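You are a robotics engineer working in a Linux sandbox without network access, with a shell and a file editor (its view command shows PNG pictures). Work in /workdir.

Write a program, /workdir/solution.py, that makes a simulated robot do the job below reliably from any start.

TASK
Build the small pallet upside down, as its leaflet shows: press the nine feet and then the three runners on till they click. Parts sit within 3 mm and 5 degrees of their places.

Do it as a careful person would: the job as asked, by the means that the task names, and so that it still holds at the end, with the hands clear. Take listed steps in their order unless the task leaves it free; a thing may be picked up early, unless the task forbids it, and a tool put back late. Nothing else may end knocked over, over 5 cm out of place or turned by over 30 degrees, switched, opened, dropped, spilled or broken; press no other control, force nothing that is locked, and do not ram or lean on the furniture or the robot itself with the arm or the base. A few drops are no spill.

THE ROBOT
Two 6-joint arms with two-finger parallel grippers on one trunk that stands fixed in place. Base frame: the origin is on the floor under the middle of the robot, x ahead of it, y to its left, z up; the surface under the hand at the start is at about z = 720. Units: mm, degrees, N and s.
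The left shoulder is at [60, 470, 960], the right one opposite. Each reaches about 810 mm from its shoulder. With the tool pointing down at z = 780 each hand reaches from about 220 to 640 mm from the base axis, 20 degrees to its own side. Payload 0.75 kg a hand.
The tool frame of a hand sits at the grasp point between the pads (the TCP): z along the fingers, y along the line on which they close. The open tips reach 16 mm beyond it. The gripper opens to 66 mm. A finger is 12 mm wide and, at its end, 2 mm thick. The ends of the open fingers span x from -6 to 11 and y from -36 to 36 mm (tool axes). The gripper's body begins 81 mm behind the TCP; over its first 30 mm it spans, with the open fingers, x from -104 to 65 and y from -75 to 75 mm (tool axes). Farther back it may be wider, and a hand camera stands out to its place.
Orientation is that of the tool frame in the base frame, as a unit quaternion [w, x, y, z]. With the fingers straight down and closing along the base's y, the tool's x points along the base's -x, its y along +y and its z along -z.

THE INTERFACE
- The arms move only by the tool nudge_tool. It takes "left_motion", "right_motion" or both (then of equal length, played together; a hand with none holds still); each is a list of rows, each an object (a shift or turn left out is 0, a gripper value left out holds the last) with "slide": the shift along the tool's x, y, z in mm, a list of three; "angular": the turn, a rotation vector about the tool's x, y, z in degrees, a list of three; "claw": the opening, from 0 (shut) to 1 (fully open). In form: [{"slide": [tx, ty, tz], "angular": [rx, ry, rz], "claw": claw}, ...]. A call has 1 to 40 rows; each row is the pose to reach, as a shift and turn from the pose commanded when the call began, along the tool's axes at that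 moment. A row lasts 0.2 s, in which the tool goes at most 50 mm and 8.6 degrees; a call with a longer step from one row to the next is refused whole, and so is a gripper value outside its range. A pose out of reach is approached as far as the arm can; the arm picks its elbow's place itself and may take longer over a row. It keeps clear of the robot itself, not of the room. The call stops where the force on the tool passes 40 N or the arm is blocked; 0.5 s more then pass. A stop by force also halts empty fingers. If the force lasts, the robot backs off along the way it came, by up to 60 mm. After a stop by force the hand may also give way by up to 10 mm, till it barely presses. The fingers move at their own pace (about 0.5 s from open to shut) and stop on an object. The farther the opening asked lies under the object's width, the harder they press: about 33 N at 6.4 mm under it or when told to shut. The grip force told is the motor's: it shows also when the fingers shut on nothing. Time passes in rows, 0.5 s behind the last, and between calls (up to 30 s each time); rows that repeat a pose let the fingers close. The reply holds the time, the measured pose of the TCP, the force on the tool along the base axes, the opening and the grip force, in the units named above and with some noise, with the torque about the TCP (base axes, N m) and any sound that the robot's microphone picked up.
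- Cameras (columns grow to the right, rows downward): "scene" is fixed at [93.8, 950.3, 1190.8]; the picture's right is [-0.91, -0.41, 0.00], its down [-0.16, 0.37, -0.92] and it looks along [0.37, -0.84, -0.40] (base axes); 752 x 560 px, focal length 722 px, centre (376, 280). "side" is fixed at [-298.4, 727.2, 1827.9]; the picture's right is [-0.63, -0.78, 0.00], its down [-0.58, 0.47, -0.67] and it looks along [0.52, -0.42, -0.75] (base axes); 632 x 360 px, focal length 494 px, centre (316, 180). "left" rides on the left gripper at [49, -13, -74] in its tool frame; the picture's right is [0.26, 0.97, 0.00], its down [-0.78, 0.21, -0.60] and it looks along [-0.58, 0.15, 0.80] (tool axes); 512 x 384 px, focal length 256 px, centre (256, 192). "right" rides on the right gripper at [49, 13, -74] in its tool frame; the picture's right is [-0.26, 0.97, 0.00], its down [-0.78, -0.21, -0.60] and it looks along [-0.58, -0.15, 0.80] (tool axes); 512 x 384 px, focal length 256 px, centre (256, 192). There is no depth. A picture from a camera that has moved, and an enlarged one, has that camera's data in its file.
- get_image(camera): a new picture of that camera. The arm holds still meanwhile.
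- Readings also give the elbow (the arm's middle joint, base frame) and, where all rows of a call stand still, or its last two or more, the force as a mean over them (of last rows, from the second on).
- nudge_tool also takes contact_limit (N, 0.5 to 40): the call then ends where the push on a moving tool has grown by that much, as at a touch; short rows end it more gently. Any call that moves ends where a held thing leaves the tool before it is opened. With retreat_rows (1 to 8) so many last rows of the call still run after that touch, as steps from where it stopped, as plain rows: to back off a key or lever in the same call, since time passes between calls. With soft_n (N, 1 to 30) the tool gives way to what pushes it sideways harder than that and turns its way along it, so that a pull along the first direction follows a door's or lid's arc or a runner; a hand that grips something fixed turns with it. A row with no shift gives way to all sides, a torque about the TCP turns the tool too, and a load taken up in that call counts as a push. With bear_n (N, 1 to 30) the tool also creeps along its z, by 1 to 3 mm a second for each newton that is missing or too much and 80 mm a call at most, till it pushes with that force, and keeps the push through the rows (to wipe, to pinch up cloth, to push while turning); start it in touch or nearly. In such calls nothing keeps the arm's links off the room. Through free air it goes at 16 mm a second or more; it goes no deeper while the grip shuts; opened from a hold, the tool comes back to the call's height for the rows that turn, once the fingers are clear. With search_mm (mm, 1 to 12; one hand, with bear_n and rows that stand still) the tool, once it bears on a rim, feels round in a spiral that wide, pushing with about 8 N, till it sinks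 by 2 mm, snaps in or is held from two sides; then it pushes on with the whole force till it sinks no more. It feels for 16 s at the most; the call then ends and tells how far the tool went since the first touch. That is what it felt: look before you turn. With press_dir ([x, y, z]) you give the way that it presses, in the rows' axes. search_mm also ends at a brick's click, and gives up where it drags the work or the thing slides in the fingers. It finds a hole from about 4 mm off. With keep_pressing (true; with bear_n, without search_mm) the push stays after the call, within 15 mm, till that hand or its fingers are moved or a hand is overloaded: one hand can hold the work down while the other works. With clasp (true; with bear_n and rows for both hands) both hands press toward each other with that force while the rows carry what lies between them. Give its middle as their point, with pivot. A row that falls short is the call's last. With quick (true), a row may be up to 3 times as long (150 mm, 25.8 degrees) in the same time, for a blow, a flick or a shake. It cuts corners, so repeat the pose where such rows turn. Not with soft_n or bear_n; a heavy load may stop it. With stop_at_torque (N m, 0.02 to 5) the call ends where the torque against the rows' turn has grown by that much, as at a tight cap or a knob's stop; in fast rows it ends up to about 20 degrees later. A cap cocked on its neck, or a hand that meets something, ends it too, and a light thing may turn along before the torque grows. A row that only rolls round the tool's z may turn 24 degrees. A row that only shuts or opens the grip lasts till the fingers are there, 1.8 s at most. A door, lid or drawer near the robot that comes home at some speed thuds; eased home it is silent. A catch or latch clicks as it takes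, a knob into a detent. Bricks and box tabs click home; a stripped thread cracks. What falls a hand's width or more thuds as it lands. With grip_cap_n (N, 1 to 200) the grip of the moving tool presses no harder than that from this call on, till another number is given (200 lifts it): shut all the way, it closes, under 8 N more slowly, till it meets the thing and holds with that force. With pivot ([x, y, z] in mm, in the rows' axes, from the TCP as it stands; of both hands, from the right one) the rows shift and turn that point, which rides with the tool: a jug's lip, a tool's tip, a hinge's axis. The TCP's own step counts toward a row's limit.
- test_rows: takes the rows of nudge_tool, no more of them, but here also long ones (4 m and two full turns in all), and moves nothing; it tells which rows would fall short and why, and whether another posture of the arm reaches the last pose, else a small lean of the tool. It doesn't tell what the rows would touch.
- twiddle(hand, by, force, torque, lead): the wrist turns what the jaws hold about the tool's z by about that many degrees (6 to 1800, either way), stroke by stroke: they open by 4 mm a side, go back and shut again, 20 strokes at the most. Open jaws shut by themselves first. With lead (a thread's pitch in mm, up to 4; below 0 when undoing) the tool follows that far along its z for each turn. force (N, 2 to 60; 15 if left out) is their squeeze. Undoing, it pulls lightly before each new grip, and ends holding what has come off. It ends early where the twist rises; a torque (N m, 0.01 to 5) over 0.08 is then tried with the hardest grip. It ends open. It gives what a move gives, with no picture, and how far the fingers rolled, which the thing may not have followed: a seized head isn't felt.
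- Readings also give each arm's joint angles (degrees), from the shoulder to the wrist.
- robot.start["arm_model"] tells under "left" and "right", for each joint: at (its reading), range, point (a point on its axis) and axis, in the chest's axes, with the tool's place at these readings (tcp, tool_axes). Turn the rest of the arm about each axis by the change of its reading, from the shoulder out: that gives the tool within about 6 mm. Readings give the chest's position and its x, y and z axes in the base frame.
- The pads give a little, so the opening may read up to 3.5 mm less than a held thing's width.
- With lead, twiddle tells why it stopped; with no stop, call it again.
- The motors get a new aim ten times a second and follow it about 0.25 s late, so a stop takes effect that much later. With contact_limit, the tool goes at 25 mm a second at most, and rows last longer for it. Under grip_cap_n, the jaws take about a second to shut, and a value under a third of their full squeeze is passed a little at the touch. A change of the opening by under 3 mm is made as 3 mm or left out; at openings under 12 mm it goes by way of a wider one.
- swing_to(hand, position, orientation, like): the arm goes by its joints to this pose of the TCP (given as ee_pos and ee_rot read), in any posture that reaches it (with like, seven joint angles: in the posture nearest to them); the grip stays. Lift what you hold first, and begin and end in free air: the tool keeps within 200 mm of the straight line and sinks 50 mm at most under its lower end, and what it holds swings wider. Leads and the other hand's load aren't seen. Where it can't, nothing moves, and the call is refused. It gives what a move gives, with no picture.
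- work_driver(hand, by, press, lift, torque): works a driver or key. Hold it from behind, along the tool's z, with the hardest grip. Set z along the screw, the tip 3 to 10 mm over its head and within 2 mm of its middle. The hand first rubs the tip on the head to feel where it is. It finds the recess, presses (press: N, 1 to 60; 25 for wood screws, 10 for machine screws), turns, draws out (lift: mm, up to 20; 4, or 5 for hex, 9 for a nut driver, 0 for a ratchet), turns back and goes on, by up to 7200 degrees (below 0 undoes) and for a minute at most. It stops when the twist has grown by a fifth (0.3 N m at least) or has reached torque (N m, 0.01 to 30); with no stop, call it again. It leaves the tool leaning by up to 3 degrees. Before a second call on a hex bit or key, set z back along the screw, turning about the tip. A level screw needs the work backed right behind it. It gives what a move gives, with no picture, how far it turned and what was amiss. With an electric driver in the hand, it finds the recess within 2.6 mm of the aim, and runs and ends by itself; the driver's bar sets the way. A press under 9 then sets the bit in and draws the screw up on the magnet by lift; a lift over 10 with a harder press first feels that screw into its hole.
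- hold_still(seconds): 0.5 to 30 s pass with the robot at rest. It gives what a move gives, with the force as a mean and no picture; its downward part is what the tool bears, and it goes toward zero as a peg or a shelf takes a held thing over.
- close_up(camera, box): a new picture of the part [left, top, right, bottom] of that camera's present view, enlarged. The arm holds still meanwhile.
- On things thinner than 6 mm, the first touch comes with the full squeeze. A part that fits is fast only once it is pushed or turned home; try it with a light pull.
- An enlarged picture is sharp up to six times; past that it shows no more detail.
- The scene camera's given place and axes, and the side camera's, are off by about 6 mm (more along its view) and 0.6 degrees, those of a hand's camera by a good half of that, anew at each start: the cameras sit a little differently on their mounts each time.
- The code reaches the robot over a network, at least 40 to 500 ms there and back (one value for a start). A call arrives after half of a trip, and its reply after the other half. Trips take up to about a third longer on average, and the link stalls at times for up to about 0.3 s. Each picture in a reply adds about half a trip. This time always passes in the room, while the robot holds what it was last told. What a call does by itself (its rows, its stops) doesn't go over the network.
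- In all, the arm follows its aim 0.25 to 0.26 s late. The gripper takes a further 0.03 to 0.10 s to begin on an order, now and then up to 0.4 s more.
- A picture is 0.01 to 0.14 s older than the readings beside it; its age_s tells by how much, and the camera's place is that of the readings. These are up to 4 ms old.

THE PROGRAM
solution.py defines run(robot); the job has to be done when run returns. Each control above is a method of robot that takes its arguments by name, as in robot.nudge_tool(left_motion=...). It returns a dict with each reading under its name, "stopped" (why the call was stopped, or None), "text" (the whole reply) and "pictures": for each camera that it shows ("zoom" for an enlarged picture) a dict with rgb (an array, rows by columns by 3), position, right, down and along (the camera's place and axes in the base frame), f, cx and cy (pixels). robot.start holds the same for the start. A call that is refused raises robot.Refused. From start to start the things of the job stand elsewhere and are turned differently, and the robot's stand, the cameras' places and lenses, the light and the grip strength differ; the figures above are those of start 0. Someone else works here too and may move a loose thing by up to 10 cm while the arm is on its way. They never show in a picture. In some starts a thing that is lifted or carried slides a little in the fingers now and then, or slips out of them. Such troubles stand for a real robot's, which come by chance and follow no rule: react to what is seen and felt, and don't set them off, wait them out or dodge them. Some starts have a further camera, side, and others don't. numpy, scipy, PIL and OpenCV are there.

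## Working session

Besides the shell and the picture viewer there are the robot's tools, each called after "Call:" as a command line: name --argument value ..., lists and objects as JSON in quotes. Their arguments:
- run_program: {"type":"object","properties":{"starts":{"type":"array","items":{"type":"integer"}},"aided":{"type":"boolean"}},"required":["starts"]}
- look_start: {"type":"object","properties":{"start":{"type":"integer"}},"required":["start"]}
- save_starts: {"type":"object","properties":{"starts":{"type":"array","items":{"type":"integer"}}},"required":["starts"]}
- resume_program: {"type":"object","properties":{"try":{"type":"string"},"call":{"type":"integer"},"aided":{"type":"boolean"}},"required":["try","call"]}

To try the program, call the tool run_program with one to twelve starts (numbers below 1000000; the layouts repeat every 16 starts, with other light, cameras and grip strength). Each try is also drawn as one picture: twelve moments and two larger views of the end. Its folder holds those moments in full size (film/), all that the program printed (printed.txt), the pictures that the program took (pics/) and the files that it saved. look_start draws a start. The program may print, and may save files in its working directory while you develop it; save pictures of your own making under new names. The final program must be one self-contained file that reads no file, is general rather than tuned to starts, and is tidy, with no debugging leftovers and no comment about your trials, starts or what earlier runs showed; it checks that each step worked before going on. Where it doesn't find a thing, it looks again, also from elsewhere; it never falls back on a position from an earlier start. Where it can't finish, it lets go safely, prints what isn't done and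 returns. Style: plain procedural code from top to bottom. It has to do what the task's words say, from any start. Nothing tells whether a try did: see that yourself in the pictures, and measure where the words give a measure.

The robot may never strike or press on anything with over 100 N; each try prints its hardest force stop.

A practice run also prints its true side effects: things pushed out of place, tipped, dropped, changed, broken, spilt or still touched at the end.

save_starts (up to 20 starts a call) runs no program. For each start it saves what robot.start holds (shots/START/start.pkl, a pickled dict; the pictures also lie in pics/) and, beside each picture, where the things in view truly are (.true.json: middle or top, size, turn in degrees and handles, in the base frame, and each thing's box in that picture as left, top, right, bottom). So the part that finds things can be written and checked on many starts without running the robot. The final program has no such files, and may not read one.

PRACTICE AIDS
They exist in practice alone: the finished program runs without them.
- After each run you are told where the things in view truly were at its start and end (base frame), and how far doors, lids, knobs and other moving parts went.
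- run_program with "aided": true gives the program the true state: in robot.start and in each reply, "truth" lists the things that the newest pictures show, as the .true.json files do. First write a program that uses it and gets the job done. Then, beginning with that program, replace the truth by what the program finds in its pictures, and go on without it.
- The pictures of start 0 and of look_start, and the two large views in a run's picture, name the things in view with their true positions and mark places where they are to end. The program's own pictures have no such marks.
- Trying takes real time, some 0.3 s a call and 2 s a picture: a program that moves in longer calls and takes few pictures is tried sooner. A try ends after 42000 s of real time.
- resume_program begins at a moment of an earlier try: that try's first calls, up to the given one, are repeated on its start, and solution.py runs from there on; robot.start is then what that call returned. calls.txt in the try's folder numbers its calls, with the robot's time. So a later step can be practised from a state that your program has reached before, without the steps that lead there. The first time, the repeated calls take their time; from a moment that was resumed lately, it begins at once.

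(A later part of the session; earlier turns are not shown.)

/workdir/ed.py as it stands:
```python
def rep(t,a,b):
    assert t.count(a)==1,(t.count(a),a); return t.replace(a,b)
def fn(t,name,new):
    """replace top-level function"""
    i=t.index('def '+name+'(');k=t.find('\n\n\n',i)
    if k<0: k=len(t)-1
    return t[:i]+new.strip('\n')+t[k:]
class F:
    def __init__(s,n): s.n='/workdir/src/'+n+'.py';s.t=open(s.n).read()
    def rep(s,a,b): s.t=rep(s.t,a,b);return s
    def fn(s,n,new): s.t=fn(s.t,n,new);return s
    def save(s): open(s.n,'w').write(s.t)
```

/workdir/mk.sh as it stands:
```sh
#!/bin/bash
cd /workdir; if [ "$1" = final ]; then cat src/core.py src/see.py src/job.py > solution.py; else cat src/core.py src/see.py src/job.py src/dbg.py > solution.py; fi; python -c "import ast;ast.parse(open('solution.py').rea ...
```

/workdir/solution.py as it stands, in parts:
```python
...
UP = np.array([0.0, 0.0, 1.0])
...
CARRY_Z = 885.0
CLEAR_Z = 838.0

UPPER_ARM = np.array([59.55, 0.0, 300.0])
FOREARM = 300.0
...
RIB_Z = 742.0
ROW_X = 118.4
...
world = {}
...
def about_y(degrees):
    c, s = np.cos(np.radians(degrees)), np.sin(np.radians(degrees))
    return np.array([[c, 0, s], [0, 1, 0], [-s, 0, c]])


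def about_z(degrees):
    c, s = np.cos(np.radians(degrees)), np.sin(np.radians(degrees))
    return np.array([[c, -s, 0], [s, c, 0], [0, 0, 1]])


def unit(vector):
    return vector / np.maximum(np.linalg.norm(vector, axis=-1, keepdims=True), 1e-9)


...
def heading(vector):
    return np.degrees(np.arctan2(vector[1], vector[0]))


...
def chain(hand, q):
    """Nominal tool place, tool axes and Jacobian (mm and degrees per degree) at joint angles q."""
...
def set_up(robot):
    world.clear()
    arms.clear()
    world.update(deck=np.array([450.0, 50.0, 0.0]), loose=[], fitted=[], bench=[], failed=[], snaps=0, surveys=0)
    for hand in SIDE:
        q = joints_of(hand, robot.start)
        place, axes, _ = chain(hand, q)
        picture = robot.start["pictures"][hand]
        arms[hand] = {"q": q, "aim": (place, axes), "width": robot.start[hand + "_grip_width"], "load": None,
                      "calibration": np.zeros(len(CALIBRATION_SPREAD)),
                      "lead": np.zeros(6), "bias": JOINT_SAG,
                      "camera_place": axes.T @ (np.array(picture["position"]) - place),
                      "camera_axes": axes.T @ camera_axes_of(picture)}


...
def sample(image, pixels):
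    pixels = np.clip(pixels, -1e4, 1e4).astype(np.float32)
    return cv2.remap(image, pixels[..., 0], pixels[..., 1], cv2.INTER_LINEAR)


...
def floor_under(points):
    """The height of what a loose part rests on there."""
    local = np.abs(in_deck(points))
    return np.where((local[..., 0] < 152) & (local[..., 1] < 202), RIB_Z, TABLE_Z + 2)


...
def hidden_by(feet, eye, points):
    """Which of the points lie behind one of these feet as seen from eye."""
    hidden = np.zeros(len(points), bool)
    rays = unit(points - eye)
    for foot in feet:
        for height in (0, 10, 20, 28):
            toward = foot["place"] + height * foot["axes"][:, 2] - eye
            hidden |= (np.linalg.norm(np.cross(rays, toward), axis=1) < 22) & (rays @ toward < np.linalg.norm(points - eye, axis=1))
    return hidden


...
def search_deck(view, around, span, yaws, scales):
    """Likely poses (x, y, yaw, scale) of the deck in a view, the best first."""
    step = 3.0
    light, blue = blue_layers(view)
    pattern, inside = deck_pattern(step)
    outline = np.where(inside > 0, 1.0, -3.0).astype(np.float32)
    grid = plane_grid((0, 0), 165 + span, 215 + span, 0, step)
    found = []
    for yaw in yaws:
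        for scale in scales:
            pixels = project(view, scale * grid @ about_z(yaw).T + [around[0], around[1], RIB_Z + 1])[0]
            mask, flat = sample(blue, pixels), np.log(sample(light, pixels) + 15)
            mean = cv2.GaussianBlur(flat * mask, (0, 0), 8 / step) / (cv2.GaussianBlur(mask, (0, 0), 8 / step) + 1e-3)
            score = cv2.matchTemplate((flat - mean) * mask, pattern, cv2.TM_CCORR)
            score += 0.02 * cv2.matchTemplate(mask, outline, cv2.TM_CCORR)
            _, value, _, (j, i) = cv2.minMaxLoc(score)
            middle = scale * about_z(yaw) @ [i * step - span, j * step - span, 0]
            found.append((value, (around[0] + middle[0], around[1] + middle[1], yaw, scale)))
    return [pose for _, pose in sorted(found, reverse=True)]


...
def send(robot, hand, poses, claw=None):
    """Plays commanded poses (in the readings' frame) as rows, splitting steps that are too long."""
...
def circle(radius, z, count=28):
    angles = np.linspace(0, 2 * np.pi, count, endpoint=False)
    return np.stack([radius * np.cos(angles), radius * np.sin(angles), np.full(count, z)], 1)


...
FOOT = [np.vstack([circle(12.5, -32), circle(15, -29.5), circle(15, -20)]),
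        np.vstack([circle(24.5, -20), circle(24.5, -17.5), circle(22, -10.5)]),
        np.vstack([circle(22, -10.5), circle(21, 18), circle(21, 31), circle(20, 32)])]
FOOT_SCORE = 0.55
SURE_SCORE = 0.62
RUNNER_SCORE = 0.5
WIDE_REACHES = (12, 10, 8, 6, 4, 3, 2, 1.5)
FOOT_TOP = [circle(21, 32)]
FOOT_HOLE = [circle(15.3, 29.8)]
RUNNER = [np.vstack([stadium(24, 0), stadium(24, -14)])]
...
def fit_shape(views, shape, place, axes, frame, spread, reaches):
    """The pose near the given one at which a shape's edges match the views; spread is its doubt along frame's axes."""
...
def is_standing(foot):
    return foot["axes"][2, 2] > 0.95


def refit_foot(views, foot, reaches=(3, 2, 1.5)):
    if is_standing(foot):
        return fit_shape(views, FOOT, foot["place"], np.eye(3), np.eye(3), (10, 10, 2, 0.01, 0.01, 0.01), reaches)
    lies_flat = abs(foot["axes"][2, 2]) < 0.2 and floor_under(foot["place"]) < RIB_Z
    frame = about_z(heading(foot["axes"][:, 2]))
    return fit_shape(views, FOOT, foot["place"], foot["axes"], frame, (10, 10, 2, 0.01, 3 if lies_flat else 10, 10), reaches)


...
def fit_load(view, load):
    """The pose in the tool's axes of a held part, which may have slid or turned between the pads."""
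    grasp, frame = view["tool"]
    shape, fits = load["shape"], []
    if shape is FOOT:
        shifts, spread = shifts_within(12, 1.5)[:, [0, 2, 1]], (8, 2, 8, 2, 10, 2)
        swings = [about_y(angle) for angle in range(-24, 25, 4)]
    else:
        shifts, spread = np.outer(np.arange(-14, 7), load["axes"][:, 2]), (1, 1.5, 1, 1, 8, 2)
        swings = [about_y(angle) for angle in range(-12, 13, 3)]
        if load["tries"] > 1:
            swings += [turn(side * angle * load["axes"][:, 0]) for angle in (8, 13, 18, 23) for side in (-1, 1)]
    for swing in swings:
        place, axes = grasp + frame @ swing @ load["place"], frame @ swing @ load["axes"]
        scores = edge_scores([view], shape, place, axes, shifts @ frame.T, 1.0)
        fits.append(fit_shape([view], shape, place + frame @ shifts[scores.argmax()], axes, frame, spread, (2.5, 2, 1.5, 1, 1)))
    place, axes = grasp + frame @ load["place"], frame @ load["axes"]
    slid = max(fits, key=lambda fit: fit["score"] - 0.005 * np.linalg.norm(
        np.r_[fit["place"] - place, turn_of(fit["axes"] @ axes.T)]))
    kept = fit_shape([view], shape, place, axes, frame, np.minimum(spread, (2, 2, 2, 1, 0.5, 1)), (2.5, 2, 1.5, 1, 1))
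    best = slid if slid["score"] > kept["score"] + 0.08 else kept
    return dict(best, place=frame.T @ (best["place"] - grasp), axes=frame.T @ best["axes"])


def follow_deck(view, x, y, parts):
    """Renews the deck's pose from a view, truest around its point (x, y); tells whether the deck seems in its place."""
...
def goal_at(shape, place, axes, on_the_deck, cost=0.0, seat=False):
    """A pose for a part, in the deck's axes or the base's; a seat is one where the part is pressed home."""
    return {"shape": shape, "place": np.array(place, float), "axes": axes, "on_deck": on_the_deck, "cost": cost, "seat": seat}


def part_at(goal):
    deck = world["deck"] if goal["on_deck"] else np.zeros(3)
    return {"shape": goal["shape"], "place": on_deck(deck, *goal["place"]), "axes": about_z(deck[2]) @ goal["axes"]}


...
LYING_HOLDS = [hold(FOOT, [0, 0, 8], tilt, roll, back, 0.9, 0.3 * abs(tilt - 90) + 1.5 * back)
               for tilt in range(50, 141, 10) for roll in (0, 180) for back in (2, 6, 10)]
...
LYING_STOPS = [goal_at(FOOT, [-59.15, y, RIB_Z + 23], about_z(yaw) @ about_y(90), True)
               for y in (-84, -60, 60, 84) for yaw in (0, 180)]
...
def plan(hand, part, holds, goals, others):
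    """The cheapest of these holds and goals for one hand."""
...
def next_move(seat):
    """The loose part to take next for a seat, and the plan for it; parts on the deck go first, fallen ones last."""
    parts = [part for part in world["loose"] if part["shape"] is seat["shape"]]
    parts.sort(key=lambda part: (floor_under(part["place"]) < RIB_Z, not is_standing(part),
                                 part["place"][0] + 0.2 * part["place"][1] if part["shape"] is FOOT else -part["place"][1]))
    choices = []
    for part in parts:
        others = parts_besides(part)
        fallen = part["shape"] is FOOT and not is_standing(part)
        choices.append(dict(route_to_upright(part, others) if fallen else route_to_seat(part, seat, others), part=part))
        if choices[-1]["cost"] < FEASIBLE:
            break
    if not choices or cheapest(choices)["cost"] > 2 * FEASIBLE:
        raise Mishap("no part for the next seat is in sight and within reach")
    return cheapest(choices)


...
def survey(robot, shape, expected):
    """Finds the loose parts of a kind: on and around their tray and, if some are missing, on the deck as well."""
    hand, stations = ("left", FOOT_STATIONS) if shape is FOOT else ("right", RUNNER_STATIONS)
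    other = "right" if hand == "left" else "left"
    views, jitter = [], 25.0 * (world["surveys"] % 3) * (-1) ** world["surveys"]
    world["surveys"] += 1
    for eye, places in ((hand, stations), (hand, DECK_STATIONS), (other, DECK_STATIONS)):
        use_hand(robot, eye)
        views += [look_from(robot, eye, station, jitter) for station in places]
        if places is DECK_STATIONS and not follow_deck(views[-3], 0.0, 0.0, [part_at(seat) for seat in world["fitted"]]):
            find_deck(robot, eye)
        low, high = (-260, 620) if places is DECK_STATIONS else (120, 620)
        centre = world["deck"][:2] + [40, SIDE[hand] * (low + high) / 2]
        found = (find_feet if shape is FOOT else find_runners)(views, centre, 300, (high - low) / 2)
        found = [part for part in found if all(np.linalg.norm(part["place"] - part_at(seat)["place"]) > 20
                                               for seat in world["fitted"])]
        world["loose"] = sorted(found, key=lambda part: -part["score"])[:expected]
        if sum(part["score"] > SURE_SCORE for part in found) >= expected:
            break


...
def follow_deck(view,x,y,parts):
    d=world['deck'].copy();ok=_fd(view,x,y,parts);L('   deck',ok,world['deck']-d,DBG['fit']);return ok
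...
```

Call:
resume_program --try "020_start107" --call 425 --aided true

```text
start 107: the program ran to its end; ended at 1087 s after 198 calls; force stops 0; side effects: none; picture: runs/029_start107/film.png
truly, at the start (base frame, mm): pallet deck middle [466.0, -23.0, 733.0], turned -89.0 degrees; pallet foot middle [382.0, 402.0, 756.0], turned -90.0 degrees; pallet foot middle [383.0, 326.0, 756.0], turned -90.0 degrees; pallet foot middle [383.0, 250.0, 756.0], turned -90.0 degrees; pallet foot middle [470.0, 402.0, 756.0], turned -90.0 degrees; pallet foot middle [471.0, 326.0, 756.0], turned -90.0 degrees; pallet foot middle [471.0, 250.0, 756.0], turned -90.0 degrees; pallet foot middle [577.0, 410.0, 747.0], turned -171.0 degrees; pallet foot middle [559.0, 327.0, 756.0], turned -90.0 degrees; pallet foot middle [643.0, 307.0, 743.0], turned 134.0 degrees; pallet runner middle [507.0, -295.0, 737.0], turned -82.0 degrees; pallet runner middle [518.0, -373.0, 737.0], turned -82.0 degrees; pallet runner middle [528.0, -450.0, 737.0], turned -82.0 degrees; foot tray middle [471.0, 326.0, 725.0], turned -90.0 degrees; runner tray middle [518.0, -373.0, 724.0], turned -82.0 degrees
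truly, at the end (base frame, mm): pallet deck middle [468.0, -20.0, 733.0], turned -89.0 degrees; pallet foot middle [583.0, 150.0, 766.0], turned -60.0 degrees; pallet foot middle [586.0, -18.0, 766.0], turned -100.0 degrees; pallet foot middle [589.0, -186.0, 766.0], turned -120.0 degrees; pallet foot middle [465.0, 148.0, 766.0], turned -120.0 degrees; pallet foot middle [468.0, -20.0, 766.0], turned -79.0 degrees; pallet foot middle [471.0, -188.0, 766.0], turned -109.0 degrees; pallet foot middle [350.0, -22.0, 766.0], turned 12.0 degrees; pallet foot middle [353.0, -190.0, 766.0], turned -129.0 degrees; pallet foot middle [347.0, 146.0, 766.0], turned 11.0 degrees; pallet runner middle [468.0, -20.0, 799.0], turned 91.0 degrees; pallet runner middle [465.0, 148.0, 799.0], turned -89.0 degrees; pallet runner middle [471.0, -188.0, 799.0], turned -89.0 degrees; foot tray middle [471.0, 325.0, 725.0], turned -90.0 degrees; runner tray middle [518.0, -373.0, 724.0], turned -82.0 degrees; barcode reader middle [390.0, 640.0, 742.0], turned -30.0 degrees
truly, parts that move: barcode reader clear key slides from 0 (shut) to 2 (open) mm: -0 at the start, -0 to -0 on the way, -0 at the end; left full carton flap turns from 0 (shut) to 190 (open) degrees: 243 at the start, 243 to 243 on the way, 243 at the end; barcode reader power key slides from 0 (shut) to 2 (open) mm: -0 at the start, -0 to -0 on the way, -0 at the end
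trying again: scenario drop
trying again: a runner had to be tipped back onto its pegs
trying again: scenario drop
trying again: scenario drop
The pallet is built.
```

```bash
cd /workdir && cut -c1-200 runs/029_start107/log.txt | grep -v "^   refit\|^   deck\|^   load\|settle" | head -80
```

```text
[ 0.   0.1 -0.5  3.4 -0.8 -1.1  2.5 -1.2 -5.2 -0.2  0.2  0.1  0.  -0.  -1.6 -0.1 -0.1 -0.2]
[ -0.4   0.2   0.3  -2.8   0.9   1.3   4.5   2.9 -10.5  -0.1  -0.   -0.1  -8.    0.9   0.4  -0.5  -0.4  -0.2]
survey views 0 2 expected 3 ['[ 508. -385.  750.] t0 0.94', '[ 498. -307.  750.] t0 0.92', '[ 517. -463.  750.] t0 0.92']
t=753.0 call~5 SEAT 9 right [ 498.4 -306.6  750.3] -> [-34.5  72.  768. ] seat=False cost 115 tilt 20 cpu 0.8
   inspect 2 [ 0.4 -0.1  0.3] 0.90 TRUE-est [ 0.5  0.7 -0.6] tilt 0 yaw 6.8 deckerr [0. 0. 0.]
   took 47.2 [-21.6   0.    5. ]
SCENARIO drop tray [ 1.4 15.  30. ] 54.74889980372933
   spring [-1.6  0.6  0.7]
!!! MISHAP scenario drop call~ 18 view 3 t 777.8
survey views 4 6 expected 3 ['[ 508. -385.  750.] t0 0.93', '[ 517. -463.  750.] t0 0.92', '[ 504. -234.  744.] t82 0.81']
!!! MISHAP a runner had to be tipped back onto its pegs call~ 27 view 5 t 800.0
   spring [-0.7  0.2 -1.4]
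survey views 6 8 expected 3 ['[ 517. -463.  750.] t0 0.93', '[ 508. -385.  750.] t0 0.92', '[ 502. -270.  752.] t1 0.89']
t=808.4 call~33 SEAT 9 right [ 508.1 -384.7  750.3] -> [-34.5  72.  768. ] seat=False cost 117 tilt 16 cpu 1.6
   inspect 8 [0.5 0.1 0.3] 0.90 TRUE-est [ 0.   0.3 -0.5] tilt 0 yaw 6.8 deckerr [0. 0. 0.]
   took 47.2 [-22.4  -0.    3.8]
   travel miss 11 bias 0.9 right
   lined TRUE-est [ 0.2 -0.2  0.6] tilt 1 yaw 8.8 deckerr [-0.6 -0.3 -0. ]
   spring [-0.  -0.1  0.9]
   let go at [ 0.5  0.8 -0.1] TRUE-est [0.2 1.3 1. ] tilt 0 yaw 9.8 deckerr [-0.6 -0.3 -0. ]
t=844.1 call~52 SEAT 9 left [432.3  42.  768. ] -> [  0. 168. 812.] seat=True cost 34 tilt 12 cpu 0.1
   inspect 12 [0.7 0.5 0.2] 0.91 TRUE-est [-0.5  0.8  0.8] tilt 0 yaw 9.8 deckerr [-0.6 -0.3 -0. ]
   took 47.2 [-11.4   0.   -1. ]
SCENARIO drop deck [ 4.8  2.8 36.5] 0
   spring [0.7 0.1 1.3]
!!! MISHAP scenario drop call~ 66 view 13 t 871.1
   travel miss 13 bias 1.1 left
survey views 14 20 expected 3 ['[ 517. -463.  750.] t0 0.92', '[ 502. -272.  755.] t0 0.89', '[438.  51. 767.] t1 0.86']
t=893.0 call~79 SEAT 9 left [438.3  50.5 766.6] -> [  0. 168. 812.] seat=True cost 32 tilt 12 cpu 0.1
   inspect 20 [-1.2 -2.4  0.1] 0.91 TRUE-est [1.5 0.1 2.3] tilt 1 yaw 10.8 deckerr [-0.1 -0.2 -0.1]
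   took 47.2 [ 1.9  0.  -3.8]
SCENARIO drop deck [ 6.5 -6.  26.8] 0
   spring [ 0.1 -1.6  0.3]
!!! MISHAP scenario drop call~ 93 view 21 t 920.8
survey views 22 28 expected 3 ['[ 517. -463.  750.] t0 0.93', '[448.  48. 765.] t25 0.91', '[ 502. -272.  755.] t0 0.89']
t=942.7 call~106 SEAT 9 left [448.2  47.6 764.6] -> [  0. 168. 812.] seat=True cost 155 tilt 12 cpu 1.7
   inspect 28 [-1.1 -1.9 -0.2] 0.90 TRUE-est [ 2.3 -4.7  2.6] tilt 23 yaw 12.8 deckerr [-0.2 -0.  -0.1]
   took 47.2 [-9.8  0.   7.1]
   lined TRUE-est [1.  0.3 0.7] tilt 3 yaw -0.2 deckerr [0.8 0.1 0. ]
   press 11 h -0.1 before [ 0.3 -0.4  1. ] after [ 0.  -0.1 -0.1 -0.4 -0.3 -0. ] [1.4, -2.1, 9.8]
      >> 126 ['heard: snap']
   press 17 h -1.8 before [ 0.  -0.1 -0.1] after [-0.2 -0.  -1.8 -0.4 -0.1 -0.1] [2.8, -0.7, 6.5]
   spring [0.8 0.5 0.8]
   let go at [-0.1 -0.1 -2. ] TRUE-est [0.6 0.1 0. ] tilt 0 yaw -0.2 deckerr [0.8 0.1 0. ]
t=989.5 call~130 SEAT 10 right [ 502.3 -272.   755.2] -> [  0.   0. 812.] seat=True cost 34 tilt 16 cpu 0.0
   inspect 33 [-0.4 -0.2  0.1] 0.90 TRUE-est [ 0.1  0.  -0.3] tilt 0 yaw -0.2 deckerr [0.8 0.1 0. ]
   took 47.2 [-0.7 -0.  -5.6]
   lined TRUE-est [0.9 0.2 0.3] tilt 1 yaw -0.2 deckerr [ 0.1 -0.  -0.2]
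   press 11 h 0.6 before [-0.3 -0.6  3.7] after [-0.5 -0.7  0.6 -0.1  0.2  0. ] [-8.4, -11.3, 2.6]
      >> 150 ['heard: snap']
   press 17 h -0.7 before [-0.5 -0.7  0.6] after [-0.2 -0.4 -0.7 -0.1 -0.1 -0. ] [1.9, 1.6, 9.2]
   spring [ 0.5 -1.  -0.1]
   let go at [-0.4 -0.6 -0.6] TRUE-est [ 0.1 -0.   0. ] tilt 0 yaw -0.2 deckerr [ 0.1 -0.  -0.2]
t=1043.7 call~154 SEAT 11 right [ 517.3 -462.7  750.3] -> [   0. -168.  812.] seat=True cost 14 tilt 12 cpu 0.0
   inspect 38 [1.1 0.6 0.3] 0.89 TRUE-est [-1.3  0.6 -0.6] tilt 0 yaw 6.8 deckerr [ 0.1 -0.  -0.2]
   took 47.2 [ 0.2  0.  -2.7]
   lined TRUE-est [-0.5  0.4 -0.2] tilt 1 yaw -0.2 deckerr [ 0.3  0.5 -0.2]
   press 11 h 0.5 before [0.1 0.2 3.3] after [ 0.7  0.   0.5  0.  -0.   0. ] [-2.1, -0.6, 9.0]
      >> 172 ['heard: snap']
   press 17 h -0.5 before [0.7 0.  0.5] after [ 0.2 -0.1 -0.5  0.1 -0.1 -0. ] [-4.9, -2.4, 5.9]
   spring [ 0.2 -0.1  0.1]
   let go at [ 0.3 -0.1 -0.3] TRUE-est [-0.2  0.5  0. ] tilt 0 yaw -0.2 deckerr [ 0.3  0.5 -0.2]
```

```bash
cd /workdir && rm -rf src_v21 && cp -r src src_v21 && ./mk.sh final && python - <<'E'
import ast,re
t=open('solution.py').read();tree=ast.parse(t)
names=[]
for n in tree.body:
    if isinstance(n,(ast.FunctionDef,ast.ClassDef)): names.append(n.name)
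    elif isinstance(n,ast.Assign): names+=[x.id for x in n.targets]
used={}
for n in ast.walk(tree):
    if isinstance(n,ast.Name) and isinstance(n.ctx,ast.Load): used[n.id]=used.get(n.id,0)+1
print('unused',[n for n in names if n not in used])
for f in tree.body:
    if isinstance(f,ast.FunctionDef):
        st={n.id for n in ast.walk(f) if isinstance(n,ast.Name) and isinstance(n.ctx,ast.Store)}|{a.arg for a in f.args.args}
        ld={n.id for n in ast.walk(f) if isinstance(n,ast.Name) and isinstance(n.ctx,ast.Load)}
        if st-ld-{'_'}: print(f.name,st-ld-{'_'})
        sh=st&set(names)
        if sh: print('shadow',f.name,sh)
for i,l in enumerate(t.split('\n')):
    if len(l)>120: print(i+1,len(l),l)
print(len(t.split('\n')))
E
grep -n "#" solution.py | grep -v -- "-------"
```

```text
unused ['run']
shadow search_deck {'outline'}
151 122     rise = np.arctan2(np.hypot(*wrist[:2]), wrist[2]) - np.arctan2(FOREARM * np.sin(bend), upper + FOREARM * np.cos(bend))
309 132             hidden |= (np.linalg.norm(np.cross(rays, toward), axis=1) < 22) & (rays @ toward < np.linalg.norm(points - eye, axis=1))
331 124         side = across[:, None] * np.where(is_rib, np.maximum(2.4 * scale, 1.6), np.maximum(0.5 * scale, 1.0))[:, None, None]
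334 122         seen = (depth > 20) & (scale > 0.2) & (sample(blue, line).min(1) > 0.5) & ~hidden_by(feet, moved["place"], points)
667 122 RUNNER_PEGS = [np.vstack([circle(12.5, -26), circle(15, -23.5), circle(15, -14)]) + [x, 0, 0] for x in (-ROW_X, 0, ROW_X)]
820 125     return fit_shape(views, FOOT, foot["place"], foot["axes"], frame, (10, 10, 2, 0.01, 3 if lies_flat else 10, 10), reaches)
877 124     fallen = [about_z(yaw) @ about_y(tilt) for tilt, step in ((22, 30), (45, 20), (70, 20), (93, 15), (135, 30), (180, 360))
888 122             if foot["score"] > least and all(np.linalg.norm((foot["place"] - other["place"])[:2]) > 38 for other in feet):
896 122     """Fits a runner at its expected height, slope and lengthwise place or, if that matches clearly better, at another."""
911 121         place = np.r_[runner["place"][:2], floor_under(runner["place"]) + 17] + 9 * axes[:, 2] + 8 * abs(axes[2, 1]) * UP
933 132             maps.append(cv2.filter2D(total / (count + 0.01), -1, (inside / inside.sum() - border / border.sum()).astype(np.float32),
971 128         fits.append(fit_shape([view], shape, place + frame @ shifts[scores.argmax()], axes, frame, spread, (2.5, 2, 1.5, 1, 1)))
999 126     return {"shape": shape, "place": np.array(place, float), "axes": axes, "on_deck": on_the_deck, "cost": cost, "seat": seat}
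1022 125 RUNNER_STOPS = [goal_at(RUNNER, [-34.5, side * y, RIB_Z + 26], about_z(side * yaw), True, 0.2 * abs(y - 84) + 0.5 * abs(yaw))
1023 128                 for side in (-1, 1) for y, yaw in ((62, 0), (72, 0), (84, 0), (96, 0), (106, 0), (72, 10), (84, 10), (96, -10))]
1133 124     goals = [dict(stop, cost=plan("left", part_at(stop), LYING_HOLDS[::3], [stop], others)["cost"]) for stop in LYING_STOPS]
1141 124                                  part["place"][0] + 0.2 * part["place"][1] if part["shape"] is FOOT else -part["place"][1]))
1196 121         if places is DECK_STATIONS and not follow_deck(views[-3], 0.0, 0.0, [part_at(seat) for seat in world["fitted"]]):
1283 124                 places = [touch + along * runner["axes"][:, 0] + push * toward_pegs - 16 * axes[:, 2] for push in (-25, 50)]
1333 125     send(robot, hand, [chain(hand, touching + push * per_newton)[:2] for push in [force / 2] + [force] * 4 + [force / 2, 2]])
1465
32:# Calibration of an arm: joint offsets (6), camera shift (3) and turn (3), base shift (3) and lean (2), elbow sag.
35:# Costs of a planned move.
611:# Per pose: place from the deck's middle (y toward the hand's side), height, yaw off the arm's line, tilt, roll.
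656:# A shape is a list of convex pieces. A foot's origin is its middle, a runner's the middle of its top.
1020:# Places on the deck where one hand can leave a part for the other: a foot in a cell, a runner's pegs on cross ribs.
1156:# Where a hand looks from: place from the deck's middle (y toward the hand's side), height and tilt.
```

```bash
cd /workdir && python - <<'E'
from ed import *
c=F('core')
c.t='''"""Builds the small pallet upside down: nine feet into the deck, then three runners onto the feet.

The arms are calibrated on the deck's ribs and rings. Each part is found in the hand cameras' pictures, gripped,
lined up over its seat and pressed till it clicks. Lengths are in mm and angles in degrees.
"""
'''+c.t
c.rep('''CLEAR_Z = 838.0
''','''CLEAR_Z = 838.0
WORK_AREA_MIDDLE = (450.0, 50.0)
''')
c.rep('''world.update(deck=np.array([450.0, 50.0, 0.0]), loose''','''world.update(deck=np.r_[WORK_AREA_MIDDLE, 0.0], loose''')
c.rep('''    rise = np.arctan2(np.hypot(*wrist[:2]), wrist[2]) - np.arctan2(FOREARM * np.sin(bend), upper + FOREARM * np.cos(bend))
''','''    rise = np.arctan2(np.hypot(*wrist[:2]), wrist[2])
    rise -= np.arctan2(FOREARM * np.sin(bend), upper + FOREARM * np.cos(bend))
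''')
c.rep('''    rays = unit(points - eye)
''','''    rays, distances = unit(points - eye), np.linalg.norm(points - eye, axis=1)
''')
c.rep('''(rays @ toward < np.linalg.norm(points - eye, axis=1))''','''(rays @ toward < distances)''')
c.rep('''        side = across[:, None] * np.where(is_rib, np.maximum(2.4 * scale, 1.6), np.maximum(0.5 * scale, 1.0))[:, None, None]
''','''        gap = np.where(is_rib, np.maximum(2.4 * scale, 1.6), np.maximum(0.5 * scale, 1.0))
        side = (across * gap[:, None])[:, None]
''')
c.rep('''        seen = (depth > 20) & (scale > 0.2) & (sample(blue, line).min(1) > 0.5) & ~hidden_by(feet, moved["place"], points)
''','''        seen = (depth > 20) & (scale > 0.2) & (sample(blue, line).min(1) > 0.5)
        seen &= ~hidden_by(feet, moved["place"], points)
''')
c.rep('''    outline = np.where(inside > 0''','''    footprint = np.where(inside > 0''').rep('''cv2.matchTemplate(mask, outline,''','''cv2.matchTemplate(mask, footprint,''')
c.save()
s=F('see')
s.rep('''FOOT_SCORE = 0.55
SURE_SCORE = 0.62
RUNNER_SCORE = 0.5
WIDE_REACHES = (12, 10, 8, 6, 4, 3, 2, 1.5)
''','')
s.rep('''RUNNER_PEGS = [np.vstack([circle(12.5, -26), circle(15, -23.5), circle(15, -14)]) + [x, 0, 0] for x in (-ROW_X, 0, ROW_X)]
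''','''RUNNER_PEGS = [np.vstack([circle(12.5, -26), circle(15, -23.5), circle(15, -14)]) + [x, 0, 0]
               for x in (-ROW_X, 0, ROW_X)]

# How well a shape's edges must show for a match, and how far they are sought in each round of a fit.
FOOT_SCORE = 0.55
RUNNER_SCORE = 0.5
SURE_SCORE = 0.62
WIDE_REACHES = (12, 10, 8, 6, 4, 3, 2, 1.5)
FINE_REACHES = (2.5, 2, 1.5, 1, 1)
''')
s.rep('''    frame = about_z(heading(foot["axes"][:, 2]))
    return fit_shape(views, FOOT, foot["place"], foot["axes"], frame, (10, 10, 2, 0.01, 3 if lies_flat else 10, 10), reaches)
''','''    frame, spread = about_z(heading(foot["axes"][:, 2])), (10, 10, 2, 0.01, 3 if lies_flat else 10, 10)
    return fit_shape(views, FOOT, foot["place"], foot["axes"], frame, spread, reaches)
''')
s.rep('''    fallen = [about_z(yaw) @ about_y(tilt) for tilt, step in ((22, 30), (45, 20), (70, 20), (93, 15), (135, 30), (180, 360))
              for yaw in range(0, 360, step)]
''','''    yaw_steps = {22: 30, 45: 20, 70: 20, 93: 15, 135: 30, 180: 360}
    fallen = [about_z(yaw) @ about_y(tilt) for tilt, step in yaw_steps.items() for yaw in range(0, 360, step)]
''')
s.rep('''            if foot["score"] > least and all(np.linalg.norm((foot["place"] - other["place"])[:2]) > 38 for other in feet):
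''','''            apart = all(np.linalg.norm((foot["place"] - other["place"])[:2]) > 38 for other in feet)
            if apart and foot["score"] > least:
''')
s.rep('''"""Fits a runner at its expected height, slope and lengthwise place or, if that matches clearly better, at another."""''','''"""Fits a runner at its expected height, slope and lengthwise place, unless another matches clearly better."""''')
s.rep('''        place = np.r_[runner["place"][:2], floor_under(runner["place"]) + 17] + 9 * axes[:, 2] + 8 * abs(axes[2, 1]) * UP
''','''        place = np.r_[runner["place"][:2], floor_under(runner["place"]) + 17 + 8 * abs(axes[2, 1])] + 9 * axes[:, 2]
''')
s.rep('''            maps.append(cv2.filter2D(total / (count + 0.01), -1, (inside / inside.sum() - border / border.sum()).astype(np.float32),
                                     borderType=cv2.BORDER_CONSTANT))
''','''            pattern = (inside / inside.sum() - border / border.sum()).astype(np.float32)
            maps.append(cv2.filter2D(total / (count + 0.01), -1, pattern, borderType=cv2.BORDER_CONSTANT))
''')
s.rep('''axes, frame, spread, (2.5, 2, 1.5, 1, 1)))''','''axes, frame, spread, FINE_REACHES))''')
s.rep('''(2, 2, 2, 1, 0.5, 1)), (2.5, 2, 1.5, 1, 1))''','''(2, 2, 2, 1, 0.5, 1)), FINE_REACHES)''')
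s.save()
j=F('job')
j.rep('''    return {"shape": shape, "place": np.array(place, float), "axes": axes, "on_deck": on_the_deck, "cost": cost, "seat": seat}
''','''    return {"shape": shape, "place": np.array(place, float), "axes": axes,
            "on_deck": on_the_deck, "cost": cost, "seat": seat}
''')
j.rep('''RUNNER_STOPS = [goal_at(RUNNER, [-34.5, side * y, RIB_Z + 26], about_z(side * yaw), True, 0.2 * abs(y - 84) + 0.5 * abs(yaw))
                for side in (-1, 1) for y, yaw in ((62, 0), (72, 0), (84, 0), (96, 0), (106, 0), (72, 10), (84, 10), (96, -10))]
''','''RUNNER_STOPS = [goal_at(RUNNER, [-34.5, side * y, RIB_Z + 26], about_z(side * yaw), True,
                        0.2 * abs(y - 84) + 0.5 * abs(yaw))
                for side in (-1, 1)
                for y, yaw in ((62, 0), (72, 0), (84, 0), (96, 0), (106, 0), (72, 10), (84, 10), (96, -10))]
''')
j.rep('''    goals = [dict(stop, cost=plan("left", part_at(stop), LYING_HOLDS[::3], [stop], others)["cost"]) for stop in LYING_STOPS]
''','''    goals = [dict(stop, cost=plan("left", part_at(stop), LYING_HOLDS[::3], [stop], others)["cost"])
             for stop in LYING_STOPS]
''')
j.rep('''    parts.sort(key=lambda part: (floor_under(part["place"]) < RIB_Z, not is_standing(part),
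                                 part["place"][0] + 0.2 * part["place"][1] if part["shape"] is FOOT else -part["place"][1]))
''','''    onward = np.array([1, 0.2, 0] if seat["shape"] is FOOT else [0, -1, 0])
    parts.sort(key=lambda part: (floor_under(part["place"]) < RIB_Z, not is_standing(part), part["place"] @ onward))
''')
j.rep('''    views, jitter = [], 25.0''','''    seated = [part_at(seat) for seat in world["fitted"]]
    views, jitter = [], 25.0''')
j.rep('''follow_deck(views[-3], 0.0, 0.0, [part_at(seat) for seat in world["fitted"]]):''','''follow_deck(views[-3], 0.0, 0.0, seated):''')
j.rep('''                places = [touch + along * runner["axes"][:, 0] + push * toward_pegs - 16 * axes[:, 2] for push in (-25, 50)]
''','''                middle = touch + along * runner["axes"][:, 0] - 16 * axes[:, 2]
                places = [middle + push * toward_pegs for push in (-25, 50)]
''')
j.rep('''    send(robot, hand, [chain(hand, touching + push * per_newton)[:2] for push in [force / 2] + [force] * 4 + [force / 2, 2]])
''','''    pushes = [force / 2] + [force] * 4 + [force / 2, 2]
    send(robot, hand, [chain(hand, touching + push * per_newton)[:2] for push in pushes])
''')
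j.save()
E
./mk.sh final; awk 'length>120{print FILENAME": "FNR": "length}' solution.py; python -c "import solution"; head -20 solution.py
```

```text
solution.py: 985: 121
"""Builds the small pallet upside down: nine feet into the deck, then three runners onto the feet.

The arms are calibrated on the deck's ribs and rings. Each part is found in the hand cameras' pictures, gripped,
lined up over its seat and pressed till it clicks. Lengths are in mm and angles in degrees.
"""
import cv2
import numpy as np
from scipy.optimize import least_squares
from scipy.spatial.transform import Rotation

SIDE = {"left": 1, "right": -1}
UP = np.array([0.0, 0.0, 1.0])
TABLE_Z = 720.0
TRAY_Z = 724.0
CARRY_Z = 885.0
CLEAR_Z = 838.0
WORK_AREA_MIDDLE = (450.0, 50.0)

UPPER_ARM = np.array([59.55, 0.0, 300.0])
FOREARM = 300.0
```

```bash
cd /workdir && sed -n 985p solution.py && python - <<'E'
from ed import *
s=F('see')
s.rep('''        fits.append(fit_shape([view], shape, place + frame @ shifts[scores.argmax()], axes, frame, spread, FINE_REACHES))
''','''        place = place + frame @ shifts[scores.argmax()]
        fits.append(fit_shape([view], shape, place, axes, frame, spread, FINE_REACHES))
''').save()
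E
./mk.sh; rm -rf runs/*/pics; awk 'length>120{print FILENAME": "FNR": "length}' src/core.py src/see.py src/job.py
```

```text
        fits.append(fit_shape([view], shape, place + frame @ shifts[scores.argmax()], axes, frame, spread, FINE_REACHES))
```

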